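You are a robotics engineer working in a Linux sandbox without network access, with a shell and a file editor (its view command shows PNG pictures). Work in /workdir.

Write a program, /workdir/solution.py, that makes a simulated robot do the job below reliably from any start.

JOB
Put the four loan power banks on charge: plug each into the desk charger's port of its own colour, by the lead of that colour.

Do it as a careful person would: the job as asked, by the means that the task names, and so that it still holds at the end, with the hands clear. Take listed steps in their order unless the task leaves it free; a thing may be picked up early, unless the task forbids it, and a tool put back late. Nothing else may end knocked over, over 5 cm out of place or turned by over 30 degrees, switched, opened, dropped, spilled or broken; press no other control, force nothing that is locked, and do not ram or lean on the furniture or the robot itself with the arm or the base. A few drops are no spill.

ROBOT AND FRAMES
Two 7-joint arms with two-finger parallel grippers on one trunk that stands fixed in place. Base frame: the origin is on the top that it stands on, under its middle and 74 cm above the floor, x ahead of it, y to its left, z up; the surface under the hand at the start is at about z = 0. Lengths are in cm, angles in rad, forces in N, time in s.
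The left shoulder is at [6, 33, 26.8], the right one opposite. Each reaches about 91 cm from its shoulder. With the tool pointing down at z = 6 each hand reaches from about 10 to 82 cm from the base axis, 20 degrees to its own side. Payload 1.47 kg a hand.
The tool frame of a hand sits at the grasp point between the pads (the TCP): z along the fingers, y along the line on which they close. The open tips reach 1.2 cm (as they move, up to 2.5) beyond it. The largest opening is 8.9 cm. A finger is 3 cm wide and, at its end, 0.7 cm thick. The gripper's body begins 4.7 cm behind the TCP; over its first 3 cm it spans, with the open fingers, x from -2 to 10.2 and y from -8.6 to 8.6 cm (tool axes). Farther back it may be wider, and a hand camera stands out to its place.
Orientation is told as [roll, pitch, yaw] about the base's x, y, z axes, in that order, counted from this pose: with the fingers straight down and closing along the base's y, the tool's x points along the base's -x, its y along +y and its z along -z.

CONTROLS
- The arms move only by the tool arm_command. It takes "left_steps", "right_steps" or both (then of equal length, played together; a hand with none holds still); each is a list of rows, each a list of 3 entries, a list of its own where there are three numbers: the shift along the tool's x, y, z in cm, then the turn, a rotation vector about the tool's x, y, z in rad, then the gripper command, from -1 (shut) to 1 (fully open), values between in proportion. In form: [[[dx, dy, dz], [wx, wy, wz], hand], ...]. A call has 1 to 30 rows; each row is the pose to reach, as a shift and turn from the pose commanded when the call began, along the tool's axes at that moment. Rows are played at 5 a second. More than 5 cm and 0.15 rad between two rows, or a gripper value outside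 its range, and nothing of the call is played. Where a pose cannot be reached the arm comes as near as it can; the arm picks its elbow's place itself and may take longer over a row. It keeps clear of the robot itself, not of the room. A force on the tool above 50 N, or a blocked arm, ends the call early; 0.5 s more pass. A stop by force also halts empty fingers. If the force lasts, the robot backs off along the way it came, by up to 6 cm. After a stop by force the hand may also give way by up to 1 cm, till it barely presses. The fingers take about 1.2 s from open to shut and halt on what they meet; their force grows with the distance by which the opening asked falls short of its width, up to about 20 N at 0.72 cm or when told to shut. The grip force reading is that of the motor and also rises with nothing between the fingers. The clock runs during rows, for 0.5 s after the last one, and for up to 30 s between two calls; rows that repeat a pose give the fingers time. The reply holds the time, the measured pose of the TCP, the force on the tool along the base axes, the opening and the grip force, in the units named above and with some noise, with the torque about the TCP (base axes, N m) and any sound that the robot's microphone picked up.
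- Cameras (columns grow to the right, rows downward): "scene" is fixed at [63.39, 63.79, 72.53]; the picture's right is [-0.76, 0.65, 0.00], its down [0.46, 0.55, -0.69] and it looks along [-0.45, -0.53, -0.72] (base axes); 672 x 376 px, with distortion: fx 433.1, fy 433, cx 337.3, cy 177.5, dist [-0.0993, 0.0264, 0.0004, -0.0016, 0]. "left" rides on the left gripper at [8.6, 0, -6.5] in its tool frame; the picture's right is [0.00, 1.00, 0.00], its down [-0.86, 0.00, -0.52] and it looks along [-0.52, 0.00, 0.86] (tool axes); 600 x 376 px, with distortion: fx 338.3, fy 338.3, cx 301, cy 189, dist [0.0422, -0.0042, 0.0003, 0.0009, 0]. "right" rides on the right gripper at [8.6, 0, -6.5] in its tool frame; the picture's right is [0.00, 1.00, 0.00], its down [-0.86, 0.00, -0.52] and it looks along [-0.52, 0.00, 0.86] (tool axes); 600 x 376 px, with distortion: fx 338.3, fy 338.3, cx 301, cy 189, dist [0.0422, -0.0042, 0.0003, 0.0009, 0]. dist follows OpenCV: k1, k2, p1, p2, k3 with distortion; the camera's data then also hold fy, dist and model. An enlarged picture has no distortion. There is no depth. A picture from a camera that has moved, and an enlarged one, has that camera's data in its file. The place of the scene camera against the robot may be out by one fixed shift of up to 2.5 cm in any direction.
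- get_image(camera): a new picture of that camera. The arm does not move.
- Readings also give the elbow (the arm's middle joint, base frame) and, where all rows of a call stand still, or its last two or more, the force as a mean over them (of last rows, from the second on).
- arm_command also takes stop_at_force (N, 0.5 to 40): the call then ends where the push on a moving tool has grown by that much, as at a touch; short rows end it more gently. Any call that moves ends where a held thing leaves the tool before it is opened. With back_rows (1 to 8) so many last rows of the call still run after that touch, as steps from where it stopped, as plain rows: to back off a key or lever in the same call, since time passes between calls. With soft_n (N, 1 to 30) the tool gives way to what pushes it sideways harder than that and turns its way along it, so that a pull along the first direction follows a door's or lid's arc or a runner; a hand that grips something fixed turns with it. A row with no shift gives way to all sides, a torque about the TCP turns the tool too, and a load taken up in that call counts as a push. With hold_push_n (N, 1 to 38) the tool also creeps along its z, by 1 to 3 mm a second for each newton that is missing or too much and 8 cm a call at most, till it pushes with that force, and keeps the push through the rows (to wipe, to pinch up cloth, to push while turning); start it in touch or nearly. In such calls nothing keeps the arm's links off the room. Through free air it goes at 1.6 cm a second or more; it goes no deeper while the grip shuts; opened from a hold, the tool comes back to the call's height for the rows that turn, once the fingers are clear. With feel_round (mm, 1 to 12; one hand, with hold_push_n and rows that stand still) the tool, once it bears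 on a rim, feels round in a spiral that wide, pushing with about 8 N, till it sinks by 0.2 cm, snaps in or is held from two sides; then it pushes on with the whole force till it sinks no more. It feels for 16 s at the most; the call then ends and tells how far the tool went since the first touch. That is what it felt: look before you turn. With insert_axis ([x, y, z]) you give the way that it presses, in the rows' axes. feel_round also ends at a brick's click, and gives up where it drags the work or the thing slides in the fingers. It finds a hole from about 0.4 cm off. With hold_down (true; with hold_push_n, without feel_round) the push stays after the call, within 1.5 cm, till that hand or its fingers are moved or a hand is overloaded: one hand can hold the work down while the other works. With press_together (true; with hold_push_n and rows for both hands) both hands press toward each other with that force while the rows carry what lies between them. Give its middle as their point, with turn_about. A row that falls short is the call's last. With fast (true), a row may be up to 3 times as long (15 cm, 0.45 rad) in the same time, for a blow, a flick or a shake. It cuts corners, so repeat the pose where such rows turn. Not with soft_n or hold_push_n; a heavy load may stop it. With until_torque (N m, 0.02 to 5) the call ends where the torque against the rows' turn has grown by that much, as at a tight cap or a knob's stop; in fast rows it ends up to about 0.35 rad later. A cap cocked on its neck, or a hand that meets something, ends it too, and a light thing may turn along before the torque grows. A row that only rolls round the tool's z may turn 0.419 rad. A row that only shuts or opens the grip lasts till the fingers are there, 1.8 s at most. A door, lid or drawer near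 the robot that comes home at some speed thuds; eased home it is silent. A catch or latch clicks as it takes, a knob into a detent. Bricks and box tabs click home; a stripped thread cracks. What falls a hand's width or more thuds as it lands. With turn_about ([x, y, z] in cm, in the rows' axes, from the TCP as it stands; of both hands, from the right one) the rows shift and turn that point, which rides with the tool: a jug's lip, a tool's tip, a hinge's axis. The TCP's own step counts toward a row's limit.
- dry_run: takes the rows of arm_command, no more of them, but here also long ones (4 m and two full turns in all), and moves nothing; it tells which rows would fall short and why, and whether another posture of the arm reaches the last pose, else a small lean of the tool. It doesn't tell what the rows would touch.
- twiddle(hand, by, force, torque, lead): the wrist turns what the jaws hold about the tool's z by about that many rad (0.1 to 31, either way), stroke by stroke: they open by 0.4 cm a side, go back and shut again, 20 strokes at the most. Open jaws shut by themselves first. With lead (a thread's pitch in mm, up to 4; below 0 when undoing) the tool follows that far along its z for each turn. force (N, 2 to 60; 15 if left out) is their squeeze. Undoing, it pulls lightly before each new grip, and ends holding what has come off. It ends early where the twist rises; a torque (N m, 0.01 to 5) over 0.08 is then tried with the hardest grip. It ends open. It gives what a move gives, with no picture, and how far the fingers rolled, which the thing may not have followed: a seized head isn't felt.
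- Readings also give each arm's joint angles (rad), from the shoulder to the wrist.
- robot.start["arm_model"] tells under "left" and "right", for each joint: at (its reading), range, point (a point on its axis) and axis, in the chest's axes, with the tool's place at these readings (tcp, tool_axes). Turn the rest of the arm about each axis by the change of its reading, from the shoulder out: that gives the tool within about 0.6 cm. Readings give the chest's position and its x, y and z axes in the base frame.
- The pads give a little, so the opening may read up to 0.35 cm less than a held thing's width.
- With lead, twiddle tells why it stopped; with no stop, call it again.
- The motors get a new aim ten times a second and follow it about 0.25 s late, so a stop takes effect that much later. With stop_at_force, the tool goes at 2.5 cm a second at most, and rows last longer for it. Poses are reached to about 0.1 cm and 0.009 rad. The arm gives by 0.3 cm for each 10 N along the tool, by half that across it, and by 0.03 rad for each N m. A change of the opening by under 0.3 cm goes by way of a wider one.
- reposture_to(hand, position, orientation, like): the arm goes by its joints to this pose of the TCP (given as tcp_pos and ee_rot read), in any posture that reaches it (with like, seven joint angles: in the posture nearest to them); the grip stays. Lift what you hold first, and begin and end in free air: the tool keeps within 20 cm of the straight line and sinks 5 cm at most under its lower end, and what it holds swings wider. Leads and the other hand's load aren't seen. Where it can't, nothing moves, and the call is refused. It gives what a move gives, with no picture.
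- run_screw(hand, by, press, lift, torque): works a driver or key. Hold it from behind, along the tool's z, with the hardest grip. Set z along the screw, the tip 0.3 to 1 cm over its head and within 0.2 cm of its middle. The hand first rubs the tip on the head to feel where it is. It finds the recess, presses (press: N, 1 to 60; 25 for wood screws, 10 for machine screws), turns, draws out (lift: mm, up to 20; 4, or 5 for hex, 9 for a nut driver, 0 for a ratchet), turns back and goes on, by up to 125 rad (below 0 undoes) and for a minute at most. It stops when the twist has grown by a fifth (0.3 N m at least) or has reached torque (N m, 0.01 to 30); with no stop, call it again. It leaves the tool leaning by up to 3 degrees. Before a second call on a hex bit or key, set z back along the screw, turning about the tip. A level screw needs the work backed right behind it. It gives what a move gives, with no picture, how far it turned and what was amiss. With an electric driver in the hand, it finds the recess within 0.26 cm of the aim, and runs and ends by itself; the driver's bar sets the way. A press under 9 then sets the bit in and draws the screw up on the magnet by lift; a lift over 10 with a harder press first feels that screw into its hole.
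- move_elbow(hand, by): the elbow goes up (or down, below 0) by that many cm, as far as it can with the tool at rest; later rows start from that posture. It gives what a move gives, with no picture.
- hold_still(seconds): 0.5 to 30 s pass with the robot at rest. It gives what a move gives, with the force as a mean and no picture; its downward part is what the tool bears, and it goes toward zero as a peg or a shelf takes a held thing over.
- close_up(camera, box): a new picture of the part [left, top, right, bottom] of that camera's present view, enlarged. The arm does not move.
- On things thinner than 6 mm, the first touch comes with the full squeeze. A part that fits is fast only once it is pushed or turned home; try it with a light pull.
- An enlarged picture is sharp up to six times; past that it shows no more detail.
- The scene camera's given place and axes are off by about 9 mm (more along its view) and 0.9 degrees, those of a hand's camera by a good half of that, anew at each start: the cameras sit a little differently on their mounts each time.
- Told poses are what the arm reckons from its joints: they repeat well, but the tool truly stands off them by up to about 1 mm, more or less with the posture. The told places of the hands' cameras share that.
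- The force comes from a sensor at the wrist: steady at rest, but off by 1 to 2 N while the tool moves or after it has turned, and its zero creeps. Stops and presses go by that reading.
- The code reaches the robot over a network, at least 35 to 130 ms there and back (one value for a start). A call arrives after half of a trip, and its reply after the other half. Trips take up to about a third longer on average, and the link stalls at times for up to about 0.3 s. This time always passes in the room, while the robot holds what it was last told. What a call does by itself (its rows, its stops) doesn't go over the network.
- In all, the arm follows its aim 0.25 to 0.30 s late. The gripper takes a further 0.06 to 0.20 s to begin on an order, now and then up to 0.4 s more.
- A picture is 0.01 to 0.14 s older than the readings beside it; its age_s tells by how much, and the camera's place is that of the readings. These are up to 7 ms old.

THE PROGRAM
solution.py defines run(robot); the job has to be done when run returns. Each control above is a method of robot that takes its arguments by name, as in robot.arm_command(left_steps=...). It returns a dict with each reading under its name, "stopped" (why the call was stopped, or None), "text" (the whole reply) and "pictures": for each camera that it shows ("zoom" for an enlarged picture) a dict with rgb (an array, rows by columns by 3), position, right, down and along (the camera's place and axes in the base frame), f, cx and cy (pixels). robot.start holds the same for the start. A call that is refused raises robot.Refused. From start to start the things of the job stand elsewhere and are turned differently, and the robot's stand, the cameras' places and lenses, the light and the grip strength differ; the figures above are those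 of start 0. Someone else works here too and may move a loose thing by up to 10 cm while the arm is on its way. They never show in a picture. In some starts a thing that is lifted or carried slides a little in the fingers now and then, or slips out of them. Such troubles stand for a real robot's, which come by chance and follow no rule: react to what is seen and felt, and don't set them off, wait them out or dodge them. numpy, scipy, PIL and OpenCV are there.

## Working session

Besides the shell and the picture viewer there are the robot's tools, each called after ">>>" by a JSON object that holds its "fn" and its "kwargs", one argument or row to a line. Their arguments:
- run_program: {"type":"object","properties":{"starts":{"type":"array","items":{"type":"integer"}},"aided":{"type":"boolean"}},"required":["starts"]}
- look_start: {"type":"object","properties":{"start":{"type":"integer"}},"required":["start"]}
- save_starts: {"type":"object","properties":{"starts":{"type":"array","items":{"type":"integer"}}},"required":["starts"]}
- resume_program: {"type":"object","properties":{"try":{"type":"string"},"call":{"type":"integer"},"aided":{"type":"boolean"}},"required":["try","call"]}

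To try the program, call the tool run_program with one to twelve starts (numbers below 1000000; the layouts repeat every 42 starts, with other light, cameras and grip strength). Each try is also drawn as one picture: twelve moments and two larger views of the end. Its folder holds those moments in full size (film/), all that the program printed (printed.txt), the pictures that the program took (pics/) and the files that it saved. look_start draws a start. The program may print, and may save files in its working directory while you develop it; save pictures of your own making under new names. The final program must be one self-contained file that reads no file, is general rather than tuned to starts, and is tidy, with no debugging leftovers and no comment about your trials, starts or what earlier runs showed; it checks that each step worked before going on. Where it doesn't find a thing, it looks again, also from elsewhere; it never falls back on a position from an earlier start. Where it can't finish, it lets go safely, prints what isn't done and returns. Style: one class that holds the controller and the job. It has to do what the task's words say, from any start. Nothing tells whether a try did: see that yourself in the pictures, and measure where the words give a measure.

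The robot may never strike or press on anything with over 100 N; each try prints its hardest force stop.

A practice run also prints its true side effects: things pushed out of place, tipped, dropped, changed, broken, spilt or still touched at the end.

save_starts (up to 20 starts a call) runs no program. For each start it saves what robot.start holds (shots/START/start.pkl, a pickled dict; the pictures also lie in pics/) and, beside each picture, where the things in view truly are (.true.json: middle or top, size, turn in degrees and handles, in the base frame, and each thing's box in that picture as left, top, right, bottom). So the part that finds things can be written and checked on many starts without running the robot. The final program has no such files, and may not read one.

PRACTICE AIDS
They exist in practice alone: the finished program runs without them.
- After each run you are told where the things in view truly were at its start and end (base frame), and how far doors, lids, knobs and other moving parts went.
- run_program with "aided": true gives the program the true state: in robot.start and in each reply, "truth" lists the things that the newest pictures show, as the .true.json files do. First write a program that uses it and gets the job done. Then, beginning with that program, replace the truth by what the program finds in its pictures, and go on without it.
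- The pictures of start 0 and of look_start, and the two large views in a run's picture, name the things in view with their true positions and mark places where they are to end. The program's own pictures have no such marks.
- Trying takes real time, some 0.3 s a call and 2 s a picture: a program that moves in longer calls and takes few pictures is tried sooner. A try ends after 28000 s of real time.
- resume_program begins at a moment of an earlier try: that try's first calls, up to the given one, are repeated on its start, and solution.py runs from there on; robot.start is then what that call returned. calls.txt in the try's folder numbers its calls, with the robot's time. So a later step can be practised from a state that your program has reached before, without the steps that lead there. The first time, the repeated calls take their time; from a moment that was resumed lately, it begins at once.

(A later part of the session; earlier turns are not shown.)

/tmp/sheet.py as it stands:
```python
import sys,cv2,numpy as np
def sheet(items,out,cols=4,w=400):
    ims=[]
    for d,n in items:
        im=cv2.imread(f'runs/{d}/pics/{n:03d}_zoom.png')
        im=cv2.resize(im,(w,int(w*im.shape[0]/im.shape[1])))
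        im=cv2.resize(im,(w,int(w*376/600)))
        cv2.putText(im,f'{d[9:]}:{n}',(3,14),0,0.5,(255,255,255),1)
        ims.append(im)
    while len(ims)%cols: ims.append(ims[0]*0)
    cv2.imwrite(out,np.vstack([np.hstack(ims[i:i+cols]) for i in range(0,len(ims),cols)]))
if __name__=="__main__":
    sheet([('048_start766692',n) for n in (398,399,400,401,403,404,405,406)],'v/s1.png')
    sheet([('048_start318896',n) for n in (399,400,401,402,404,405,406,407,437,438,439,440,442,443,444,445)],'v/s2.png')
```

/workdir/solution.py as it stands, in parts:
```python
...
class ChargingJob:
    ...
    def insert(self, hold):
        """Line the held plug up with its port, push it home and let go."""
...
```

>>> {"fn": "run_program", "kwargs": {
  "starts": [260233,468987,455482,47031,433603,119358,185101,63446,383231,61413,546853,420002]
}}

```text
start 260233: the program ran to its end; ended at 518 s after 367 calls; force stops 0; side effects: none; picture: runs/056_start260233/film.png
truly, at the start (base frame, cm): blue charging lead middle [21.1, 30.4, 0.2]; wide blue plug middle [32.8, 32.9, 0.5], turned -92.0 degrees; small blue plug middle [32.4, 26.9, 0.4], turned -92.0 degrees; red charging lead middle [36.1, -3.2, 0.2]; wide red plug middle [32.6, 7.7, 0.5], turned 15.0 degrees; small red plug middle [38.5, 9.0, 0.4], turned 15.0 degrees; yellow charging lead middle [36.5, -18.7, 0.2]; wide yellow plug middle [39.1, -31.3, 0.5], turned 159.0 degrees; small yellow plug middle [33.5, -29.0, 0.4], turned 159.0 degrees; green charging lead middle [20.6, -52.3, 0.2]; wide green plug middle [28.1, -42.9, 0.5], turned -53.0 degrees; small green plug middle [31.5, -47.8, 0.4], turned -53.0 degrees
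truly, at the end (base frame, cm): blue charging lead middle [30.2, -19.0, 1.8]; wide blue plug middle [41.8, -15.1, 4.2], turned -90.0 degrees; small blue plug middle [41.6, -24.5, 4.2], turned -90.0 degrees; red charging lead middle [33.6, 0.2, 2.8]; wide red plug middle [41.8, -8.3, 4.2], turned -90.0 degrees; small red plug middle [41.6, 13.5, 4.2], turned -90.0 degrees; yellow charging lead middle [32.0, -0.5, 2.2]; wide yellow plug middle [41.8, -4.9, 4.2], turned -90.0 degrees; small yellow plug middle [41.6, 4.5, 4.2], turned -90.0 degrees; green charging lead middle [30.7, -22.4, 1.7]; wide green plug middle [41.8, -11.7, 4.2], turned -90.0 degrees; small green plug middle [41.6, -33.5, 4.2], turned -90.0 degrees
all four power banks are on charge

start 468987: the program ran to its end; ended at 364 s after 328 calls; force stops 0; side effects: none; picture: runs/056_start468987/film.png
truly, at the start (base frame, cm): blue charging lead middle [22.3, 35.6, 0.2]; wide blue plug middle [34.2, 34.4, 0.5], turned -111.0 degrees; small blue plug middle [31.9, 28.8, 0.4], turned -111.0 degrees; red charging lead middle [32.6, 8.1, 0.2]; wide red plug middle [27.8, 19.1, 0.5], turned 9.0 degrees; small red plug middle [33.8, 19.8, 0.4], turned 9.0 degrees; yellow charging lead middle [25.9, -10.6, 0.2]; wide yellow plug middle [31.6, -21.2, 0.5], turned -167.0 degrees; small yellow plug middle [25.7, -22.4, 0.4], turned -167.0 degrees; green charging lead middle [26.4, -38.0, 0.2]; wide green plug middle [37.3, -33.1, 0.5], turned -80.0 degrees; small green plug middle [38.2, -39.1, 0.4], turned -80.0 degrees
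truly, at the end (base frame, cm): blue charging lead middle [30.2, -14.4, 1.8]; wide blue plug middle [41.8, -10.1, 4.2], turned -90.0 degrees; small blue plug middle [41.6, -19.5, 4.2], turned -90.0 degrees; red charging lead middle [34.3, 7.1, 2.8]; wide red plug middle [41.8, -3.3, 4.2], turned -90.0 degrees; small red plug middle [41.6, 18.5, 4.2], turned -90.0 degrees; yellow charging lead middle [32.4, 2.2, 2.7]; wide yellow plug middle [41.8, 0.1, 4.2], turned -90.0 degrees; small yellow plug middle [41.6, 9.5, 4.2], turned -90.0 degrees; green charging lead middle [30.7, -17.5, 1.6]; wide green plug middle [41.8, -6.7, 4.2], turned -90.0 degrees; small green plug middle [41.6, -28.5, 4.2], turned -90.0 degrees
all four power banks are on charge

start 455482: the program ran to its end; ended at 486 s after 386 calls; force stops 0; side effects: none; picture: runs/056_start455482/film.png
truly, at the start (base frame, cm): blue charging lead middle [41.2, 45.1, 0.2]; wide blue plug middle [52.9, 42.5, 0.5], turned -118.0 degrees; small blue plug middle [50.0, 37.2, 0.4], turned -118.0 degrees; red charging lead middle [33.0, 2.3, 0.2]; wide red plug middle [31.8, 9.4, 0.5], turned 27.0 degrees; small red plug middle [37.2, 12.0, 0.4], turned 27.0 degrees; yellow charging lead middle [25.3, -7.1, 0.2]; wide yellow plug middle [31.2, -17.5, 0.5], turned -165.0 degrees; small yellow plug middle [25.3, -18.9, 0.4], turned -165.0 degrees; green charging lead middle [32.9, -41.3, 0.2]; wide green plug middle [44.3, -37.5, 0.5], turned -87.0 degrees; small green plug middle [44.5, -43.5, 0.4], turned -87.0 degrees
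truly, at the end (base frame, cm): blue charging lead middle [30.3, -10.2, 1.8]; wide blue plug middle [41.8, -5.1, 4.2], turned -90.0 degrees; small blue plug middle [41.6, -14.5, 4.2], turned -90.0 degrees; red charging lead middle [36.3, 10.5, 2.0]; wide red plug middle [41.8, 1.7, 4.2], turned -90.0 degrees; small red plug middle [41.6, 23.5, 4.2], turned -90.0 degrees; yellow charging lead middle [32.5, 11.3, 2.1]; wide yellow plug middle [41.8, 5.1, 4.2], turned -90.0 degrees; small yellow plug middle [41.6, 14.5, 4.2], turned -90.0 degrees; green charging lead middle [30.7, -12.4, 1.6]; wide green plug middle [41.8, -1.7, 4.2], turned -90.0 degrees; small green plug middle [41.6, -23.5, 4.1], turned -90.0 degrees
all four power banks are on charge

start 47031: the program ran to its end; ended at 495 s after 389 calls; force stops 0; side effects: none; picture: runs/056_start47031/film.png
truly, at the start (base frame, cm): blue charging lead middle [38.4, 44.3, 0.2]; wide blue plug middle [49.9, 41.2, 0.5], turned -119.0 degrees; small blue plug middle [46.8, 36.1, 0.4], turned -119.0 degrees; red charging lead middle [32.8, 12.6, 0.2]; wide red plug middle [33.9, 24.5, 0.5], turned -20.0 degrees; small red plug middle [39.5, 22.3, 0.4], turned -20.0 degrees; yellow charging lead middle [36.2, -2.8, 0.2]; wide yellow plug middle [40.2, -14.8, 0.5], turned 174.0 degrees; small yellow plug middle [34.2, -13.9, 0.4], turned 174.0 degrees; green charging lead middle [31.2, -46.9, 0.2]; wide green plug middle [41.7, -41.1, 0.5], turned -76.0 degrees; small green plug middle [43.0, -46.9, 0.4], turned -76.0 degrees
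truly, at the end (base frame, cm): blue charging lead middle [30.3, -10.2, 1.8]; wide blue plug middle [41.8, -5.1, 4.2], turned -90.0 degrees; small blue plug middle [41.6, -14.5, 4.2], turned -90.0 degrees; red charging lead middle [35.5, 11.4, 2.6]; wide red plug middle [41.8, 1.7, 4.2], turned -90.0 degrees; small red plug middle [41.6, 23.5, 4.2], turned -90.0 degrees; yellow charging lead middle [34.3, 13.8, 1.9]; wide yellow plug middle [41.8, 5.1, 4.2], turned -90.0 degrees; small yellow plug middle [41.6, 14.5, 4.2], turned -90.0 degrees; green charging lead middle [30.7, -12.5, 1.7]; wide green plug middle [41.8, -1.7, 4.2], turned -90.0 degrees; small green plug middle [41.6, -23.5, 4.2], turned -90.0 degrees
all four power banks are on charge

start 433603: the program ran to its end; ended at 434 s after 349 calls; force stops 0; side effects: none; picture: runs/056_start433603/film.png
truly, at the start (base frame, cm): blue charging lead middle [21.8, 46.5, 0.2]; wide blue plug middle [31.8, 53.1, 0.5], turned -71.0 degrees; small blue plug middle [33.6, 47.4, 0.4], turned -71.0 degrees; red charging lead middle [39.7, 26.8, 2.5]; wide red plug middle [32.9, 35.7, 0.5], turned 39.0 degrees; small red plug middle [37.7, 39.4, 0.4], turned 39.0 degrees; yellow charging lead middle [29.6, 12.3, 0.2]; wide yellow plug middle [33.7, 1.0, 0.5], turned -175.0 degrees; small yellow plug middle [27.7, 0.6, 0.4], turned -175.0 degrees; green charging lead middle [21.9, -22.7, 0.2]; wide green plug middle [32.5, -17.2, 0.5], turned -77.0 degrees; small green plug middle [33.7, -23.1, 0.4], turned -77.0 degrees
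truly, at the end (base frame, cm): blue charging lead middle [30.3, -0.1, 1.8]; wide blue plug middle [41.8, 4.9, 4.2], turned -90.0 degrees; small blue plug middle [41.6, -4.5, 4.2], turned -90.0 degrees; red charging lead middle [31.6, 20.6, 2.8]; wide red plug middle [41.8, 11.7, 4.2], turned -90.0 degrees; small red plug middle [41.6, 33.5, 4.2], turned 90.0 degrees; yellow charging lead middle [32.7, 18.6, 2.2]; wide yellow plug middle [41.8, 15.1, 4.2], turned -90.0 degrees; small yellow plug middle [41.6, 24.5, 4.2], turned -90.0 degrees; green charging lead middle [30.7, -2.4, 1.6]; wide green plug middle [41.8, 8.3, 4.2], turned -90.0 degrees; small green plug middle [41.6, -13.5, 4.2], turned -90.0 degrees
all four power banks are on charge

start 119358: the program ran to its end; ended at 417 s after 354 calls; force stops 0; side effects: none; picture: runs/056_start119358/film.png
truly, at the start (base frame, cm): blue charging lead middle [22.5, 37.0, 0.2]; wide blue plug middle [34.4, 38.2, 0.5], turned -99.0 degrees; small blue plug middle [33.3, 32.3, 0.4], turned -99.0 degrees; red charging lead middle [20.1, 13.9, 0.2]; wide red plug middle [24.3, 25.1, 0.5], turned -35.0 degrees; small red plug middle [29.1, 21.5, 0.4], turned -35.0 degrees; yellow charging lead middle [30.4, -10.4, 0.2]; wide yellow plug middle [32.7, -22.2, 0.5], turned 176.0 degrees; small yellow plug middle [26.7, -21.6, 0.4], turned 176.0 degrees; green charging lead middle [32.0, -51.8, 0.2]; wide green plug middle [40.0, -42.9, 0.5], turned -56.0 degrees; small green plug middle [43.2, -48.0, 0.4], turned -56.0 degrees
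truly, at the end (base frame, cm): blue charging lead middle [30.3, -10.2, 1.8]; wide blue plug middle [41.8, -5.1, 4.2], turned -90.0 degrees; small blue plug middle [41.6, -14.5, 4.2], turned -90.0 degrees; red charging lead middle [34.6, 14.3, 3.0]; wide red plug middle [41.8, 1.7, 4.2], turned -90.0 degrees; small red plug middle [41.6, 23.5, 4.2], turned -90.0 degrees; yellow charging lead middle [32.3, 11.3, 2.1]; wide yellow plug middle [41.8, 5.1, 4.2], turned -90.0 degrees; small yellow plug middle [41.6, 14.5, 4.2], turned -90.0 degrees; green charging lead middle [30.7, -12.5, 1.7]; wide green plug middle [41.8, -1.7, 4.2], turned -90.0 degrees; small green plug middle [41.6, -23.5, 4.2], turned -90.0 degrees
all four power banks are on charge

start 185101: the program ran to its end; ended at 430 s after 366 calls; force stops 0; side effects: none; picture: runs/056_start185101/film.png
truly, at the start (base frame, cm): blue charging lead middle [34.0, 35.8, 0.2]; wide blue plug middle [43.3, 43.4, 0.5], turned -65.0 degrees; small blue plug middle [45.6, 37.9, 0.4], turned -65.0 degrees; red charging lead middle [32.1, -1.5, 0.2]; wide red plug middle [25.2, 8.2, 0.5], turned 21.0 degrees; small red plug middle [30.9, 10.2, 0.4], turned 21.0 degrees; yellow charging lead middle [11.5, -3.2, 0.2]; wide yellow plug middle [20.8, -10.6, 0.5], turned -143.0 degrees; small yellow plug middle [15.9, -14.1, 0.4], turned -143.0 degrees; green charging lead middle [28.0, -50.0, 0.2]; wide green plug middle [39.8, -48.0, 0.5], turned -95.0 degrees; small green plug middle [39.1, -54.0, 0.4], turned -95.0 degrees
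truly, at the end (base frame, cm): blue charging lead middle [30.2, -14.9, 1.8]; wide blue plug middle [41.8, -10.1, 4.2], turned -90.0 degrees; small blue plug middle [41.6, -19.5, 4.2], turned -90.0 degrees; red charging lead middle [33.6, 4.7, 2.7]; wide red plug middle [41.8, -3.3, 4.2], turned -90.0 degrees; small red plug middle [41.6, 18.5, 4.2], turned -90.0 degrees; yellow charging lead middle [32.6, 6.4, 2.0]; wide yellow plug middle [41.8, 0.1, 4.2], turned -90.0 degrees; small yellow plug middle [41.6, 9.5, 4.2], turned -90.0 degrees; green charging lead middle [30.7, -17.5, 1.6]; wide green plug middle [41.8, -6.7, 4.2], turned -90.0 degrees; small green plug middle [41.6, -28.5, 4.2], turned -90.0 degrees
all four power banks are on charge

start 63446: the program ran to its end; ended at 433 s after 362 calls; force stops 0; side effects: none; picture: runs/056_start63446/film.png
truly, at the start (base frame, cm): blue charging lead middle [32.1, 40.7, 0.2]; wide blue plug middle [43.8, 43.1, 0.5], turned -93.0 degrees; small blue plug middle [43.3, 37.1, 0.4], turned -93.0 degrees; red charging lead middle [26.3, 2.6, 0.2]; wide red plug middle [27.4, 14.5, 0.5], turned -20.0 degrees; small red plug middle [33.0, 12.3, 0.4], turned -20.0 degrees; yellow charging lead middle [31.5, -5.0, 0.2]; wide yellow plug middle [35.0, -13.7, 0.5], turned 160.0 degrees; small yellow plug middle [29.4, -11.5, 0.4], turned 160.0 degrees; green charging lead middle [39.2, -47.5, 0.2]; wide green plug middle [50.6, -43.9, 0.5], turned -88.0 degrees; small green plug middle [50.7, -50.0, 0.4], turned -88.0 degrees
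truly, at the end (base frame, cm): blue charging lead middle [30.3, -15.0, 1.8]; wide blue plug middle [41.8, -10.1, 4.2], turned -90.0 degrees; small blue plug middle [41.6, -19.5, 4.2], turned -90.0 degrees; red charging lead middle [34.3, 8.4, 2.6]; wide red plug middle [41.8, -3.3, 4.2], turned -90.0 degrees; small red plug middle [41.6, 18.5, 4.2], turned -90.0 degrees; yellow charging lead middle [37.5, 2.8, 2.6]; wide yellow plug middle [41.8, 0.1, 4.2], turned -90.0 degrees; small yellow plug middle [41.6, 9.5, 4.2], turned -90.0 degrees; green charging lead middle [30.7, -17.5, 1.6]; wide green plug middle [41.8, -6.7, 4.2], turned -90.0 degrees; small green plug middle [41.6, -28.5, 4.2], turned -90.0 degrees
all four power banks are on charge

start 383231: the program ran to its end; ended at 407 s after 359 calls; force stops 0; side effects: none; picture: runs/056_start383231/film.png
truly, at the start (base frame, cm): blue charging lead middle [24.6, 37.5, 0.2]; wide blue plug middle [36.3, 35.2, 0.5], turned -116.0 degrees; small blue plug middle [33.6, 29.9, 0.4], turned -116.0 degrees; red charging lead middle [32.9, 6.1, 0.2]; wide red plug middle [26.2, 16.0, 0.5], turned 20.0 degrees; small red plug middle [31.9, 17.8, 0.4], turned 20.0 degrees; yellow charging lead middle [36.1, -13.4, 0.2]; wide yellow plug middle [37.4, -26.0, 0.5], turned 157.0 degrees; small yellow plug middle [31.9, -23.5, 0.4], turned 157.0 degrees; green charging lead middle [23.7, -34.8, 0.2]; wide green plug middle [35.6, -33.4, 0.5], turned -98.0 degrees; small green plug middle [34.6, -39.3, 0.4], turned -98.0 degrees
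truly, at the end (base frame, cm): blue charging lead middle [30.3, -10.2, 1.8]; wide blue plug middle [41.8, -5.1, 4.2], turned -90.0 degrees; red charging lead middle [34.3, 9.7, 2.2]; wide red plug middle [41.8, 1.7, 4.2], turned -90.0 degrees; small red plug middle [41.6, 23.5, 4.2], turned -90.0 degrees; yellow charging lead middle [32.2, 9.5, 2.1]; wide yellow plug middle [41.8, 5.1, 4.2], turned -90.0 degrees; small yellow plug middle [41.6, 14.5, 4.2], turned -90.0 degrees; green charging lead middle [30.7, -12.4, 1.6]; wide green plug middle [41.8, -1.7, 4.2], turned -90.0 degrees; small green plug middle [41.6, -23.5, 4.2], turned -90.0 degrees
all four power banks are on charge

start 61413: the program ran to its end; ended at 540 s after 418 calls; force stops 0; side effects: none; picture: runs/056_start61413/film.png
truly, at the start (base frame, cm): blue charging lead middle [42.2, 36.4, 0.2]; wide blue plug middle [52.4, 42.0, 0.5], turned -70.0 degrees; small blue plug middle [54.4, 36.3, 0.4], turned -70.0 degrees; red charging lead middle [34.0, -2.5, 0.2]; wide red plug middle [30.8, 5.6, 0.5], turned 35.0 degrees; small red plug middle [35.8, 9.0, 0.4], turned 35.0 degrees; yellow charging lead middle [36.8, -14.3, 0.2]; wide yellow plug middle [37.4, -27.0, 0.5], turned 147.0 degrees; small yellow plug middle [32.4, -23.7, 0.4], turned 147.0 degrees; green charging lead middle [33.0, -37.3, 0.2]; wide green plug middle [43.8, -32.1, 0.5], turned -79.0 degrees; small green plug middle [44.7, -38.0, 0.4], turned -79.0 degrees
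truly, at the end (base frame, cm): blue charging lead middle [30.2, -9.2, 1.8]; wide blue plug middle [41.8, -5.1, 4.2], turned -90.0 degrees; small blue plug middle [41.6, -14.5, 4.2], turned -90.0 degrees; red charging lead middle [38.1, 9.4, 2.0]; wide red plug middle [41.8, 1.7, 4.2], turned -90.0 degrees; small red plug middle [41.6, 23.5, 4.2], turned -90.0 degrees; yellow charging lead middle [32.5, 9.5, 1.8]; wide yellow plug middle [41.8, 5.1, 4.2], turned -90.0 degrees; small yellow plug middle [41.6, 14.5, 4.2], turned -90.0 degrees; green charging lead middle [30.7, -12.4, 1.6]; wide green plug middle [41.8, -1.7, 4.2], turned -90.0 degrees; small green plug middle [41.6, -23.5, 4.2], turned -90.0 degrees
all four power banks are on charge

start 546853: the program ran to its end; ended at 407 s after 342 calls; force stops 0; side effects: none; picture: runs/056_start546853/film.png
truly, at the start (base frame, cm): blue charging lead middle [23.7, 35.2, 0.2]; wide blue plug middle [34.9, 31.0, 0.5], turned -125.0 degrees; small blue plug middle [31.3, 26.2, 0.4], turned -125.0 degrees; red charging lead middle [32.3, -4.7, 0.4]; wide red plug middle [30.5, 8.1, 0.5], turned -3.0 degrees; small red plug middle [36.3, 5.5, 0.5], turned -6.0 degrees; yellow charging lead middle [32.3, -5.4, 0.4]; wide yellow plug middle [35.3, -17.0, 0.5], turned -176.0 degrees; small yellow plug middle [29.1, -16.7, 0.5], turned 177.0 degrees; green charging lead middle [23.5, -48.4, 0.2]; wide green plug middle [35.3, -46.8, 0.5], turned -97.0 degrees; small green plug middle [34.5, -52.7, 0.4], turned -97.0 degrees
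truly, at the end (base frame, cm): blue charging lead middle [30.2, -14.4, 1.8]; wide blue plug middle [41.8, -10.1, 4.2], turned -90.0 degrees; small blue plug middle [41.6, -19.5, 4.2], turned -90.0 degrees; red charging lead middle [34.9, 4.4, 2.4]; wide red plug middle [41.8, -3.3, 4.2], turned -90.0 degrees; small red plug middle [41.6, 18.5, 4.2], turned -90.0 degrees; yellow charging lead middle [31.6, 4.5, 2.4]; wide yellow plug middle [41.8, 0.1, 4.2], turned 90.0 degrees; small yellow plug middle [41.6, 9.5, 4.2], turned -90.0 degrees; green charging lead middle [30.7, -17.5, 1.6]; wide green plug middle [41.8, -6.7, 4.2], turned -90.0 degrees; small green plug middle [41.6, -28.5, 4.2], turned -90.0 degrees
all four power banks are on charge

start 420002: the program ran to its end; ended at 426 s after 363 calls; force stops 0; side effects: none; picture: runs/056_start420002/film.png
truly, at the start (base frame, cm): blue charging lead middle [30.9, 29.3, 0.2]; wide blue plug middle [38.2, 38.8, 0.5], turned -52.0 degrees; small blue plug middle [41.7, 34.0, 0.4], turned -52.0 degrees; red charging lead middle [33.1, 14.6, 0.2]; wide red plug middle [32.2, 26.4, 0.5], turned -10.0 degrees; small red plug middle [38.1, 25.4, 0.4], turned -10.0 degrees; yellow charging lead middle [33.2, -12.8, 0.2]; wide yellow plug middle [37.2, -24.1, 0.5], turned -175.0 degrees; small yellow plug middle [31.2, -24.4, 0.4], turned -175.0 degrees; green charging lead middle [22.5, -49.1, 0.2]; wide green plug middle [31.4, -41.1, 0.5], turned -63.0 degrees; small green plug middle [34.0, -46.5, 0.4], turned -63.0 degrees
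truly, at the end (base frame, cm): blue charging lead middle [30.2, -9.8, 1.8]; wide blue plug middle [41.8, -5.1, 4.2], turned -90.0 degrees; small blue plug middle [41.6, -14.5, 4.2], turned -90.0 degrees; red charging lead middle [35.2, 14.5, 3.1]; wide red plug middle [41.8, 1.7, 4.2], turned -90.0 degrees; small red plug middle [41.6, 23.5, 4.2], turned -90.0 degrees; yellow charging lead middle [32.3, 11.7, 2.1]; wide yellow plug middle [41.8, 5.1, 4.2], turned -90.0 degrees; small yellow plug middle [41.6, 14.5, 4.2], turned -90.0 degrees; green charging lead middle [30.7, -12.5, 1.6]; wide green plug middle [41.8, -1.7, 4.2], turned -90.0 degrees; small green plug middle [41.6, -23.5, 4.2], turned -90.0 degrees
all four power banks are on charge
```

```bash
cd /workdir && cat runs/05[56]_*/printed.txt | sort | uniq -c; md5sum solution.py dev/final_055.py; python3 - <<'E'
import sys,glob,os
sys.path.insert(0,'/tmp')
from sheet import sheet
def last(d): return [int(os.path.basename(f)[:3]) for f in sorted(glob.glob(f'runs/{d}/pics/*_zoom.png'))][-16:]
items=[]
for d,sl in (('056_start383231',slice(8,12)),('056_start455482',slice(12,16)),('055_start585490',slice(0,4)),('056_start546853',slice(0,4)),('056_start433603',slice(4,8))):
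    items+=[(d,n) for n in last(d)[sl]]
sheet(items,'v/s3.png')
E
```

```text
     24 all four power banks are on charge
14271f9ba634f67429bcaa95474459e8  solution.py
14271f9ba634f67429bcaa95474459e8  dev/final_055.py
```

View /workdir/v/s3.png

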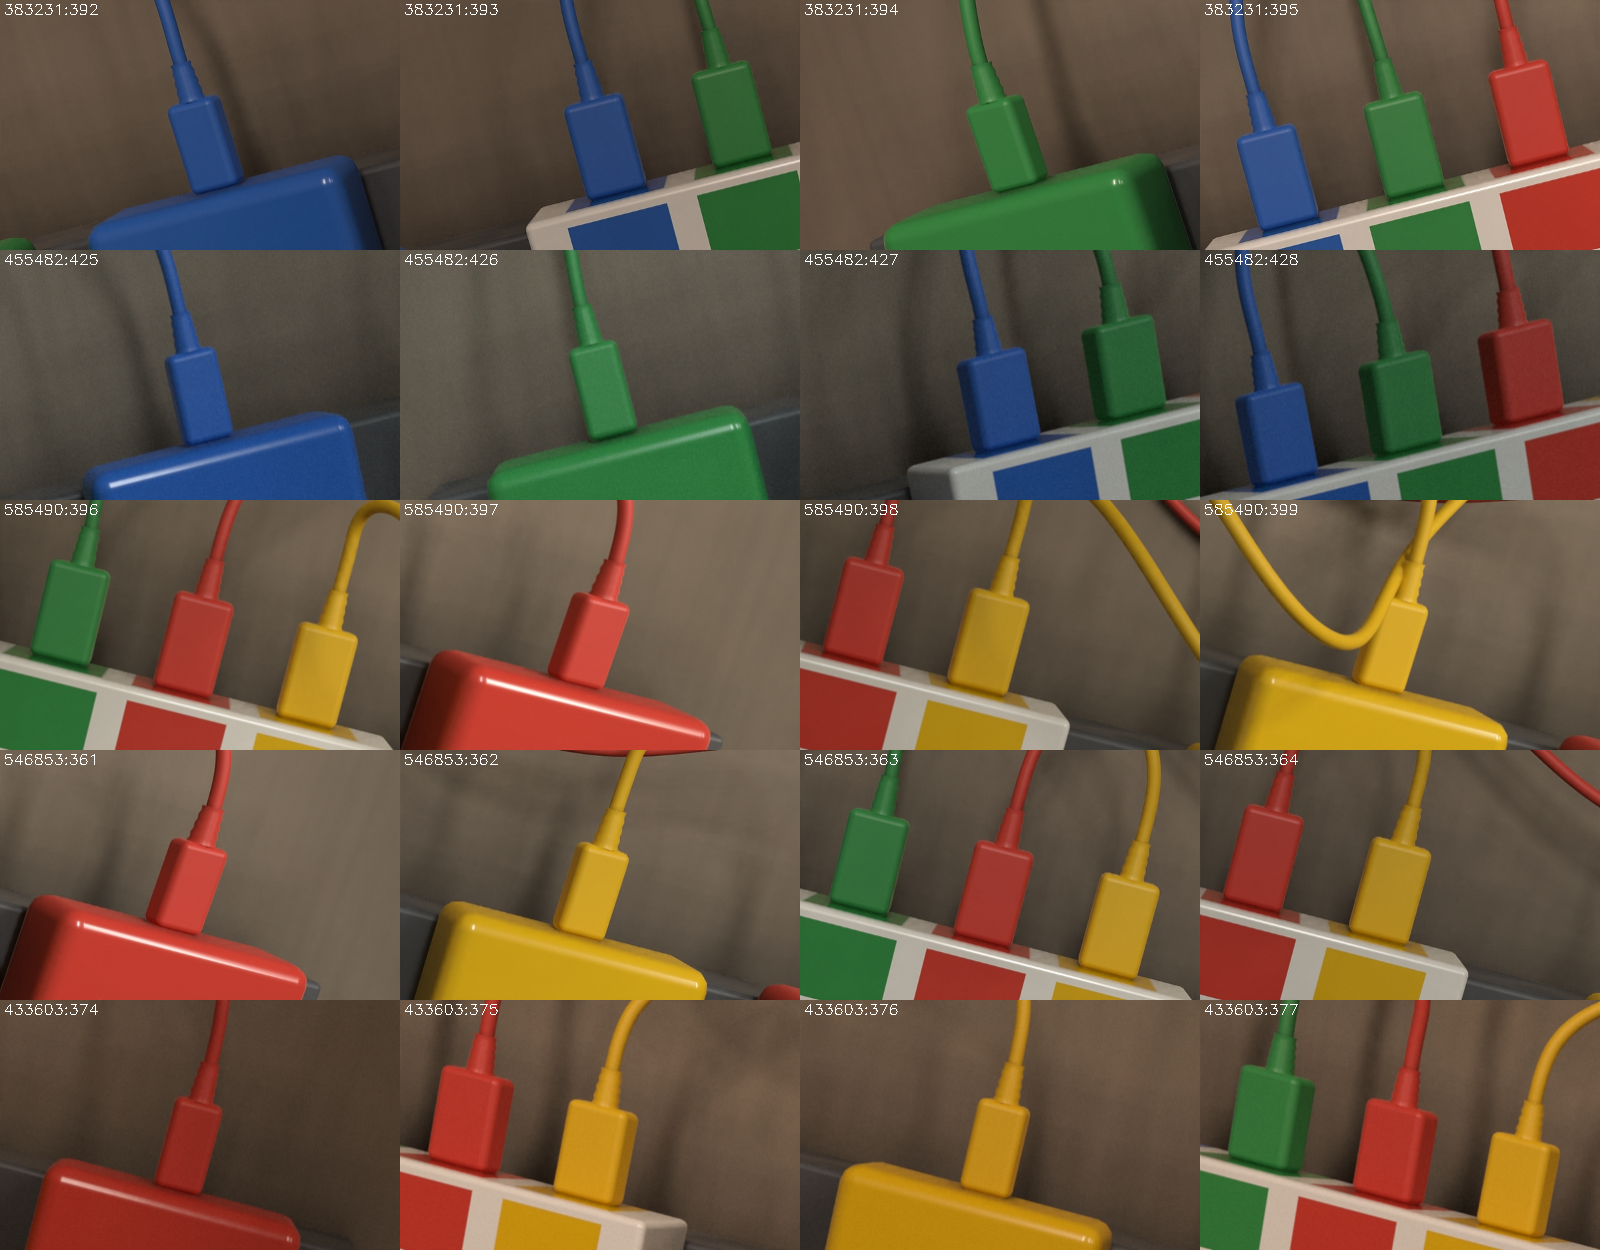

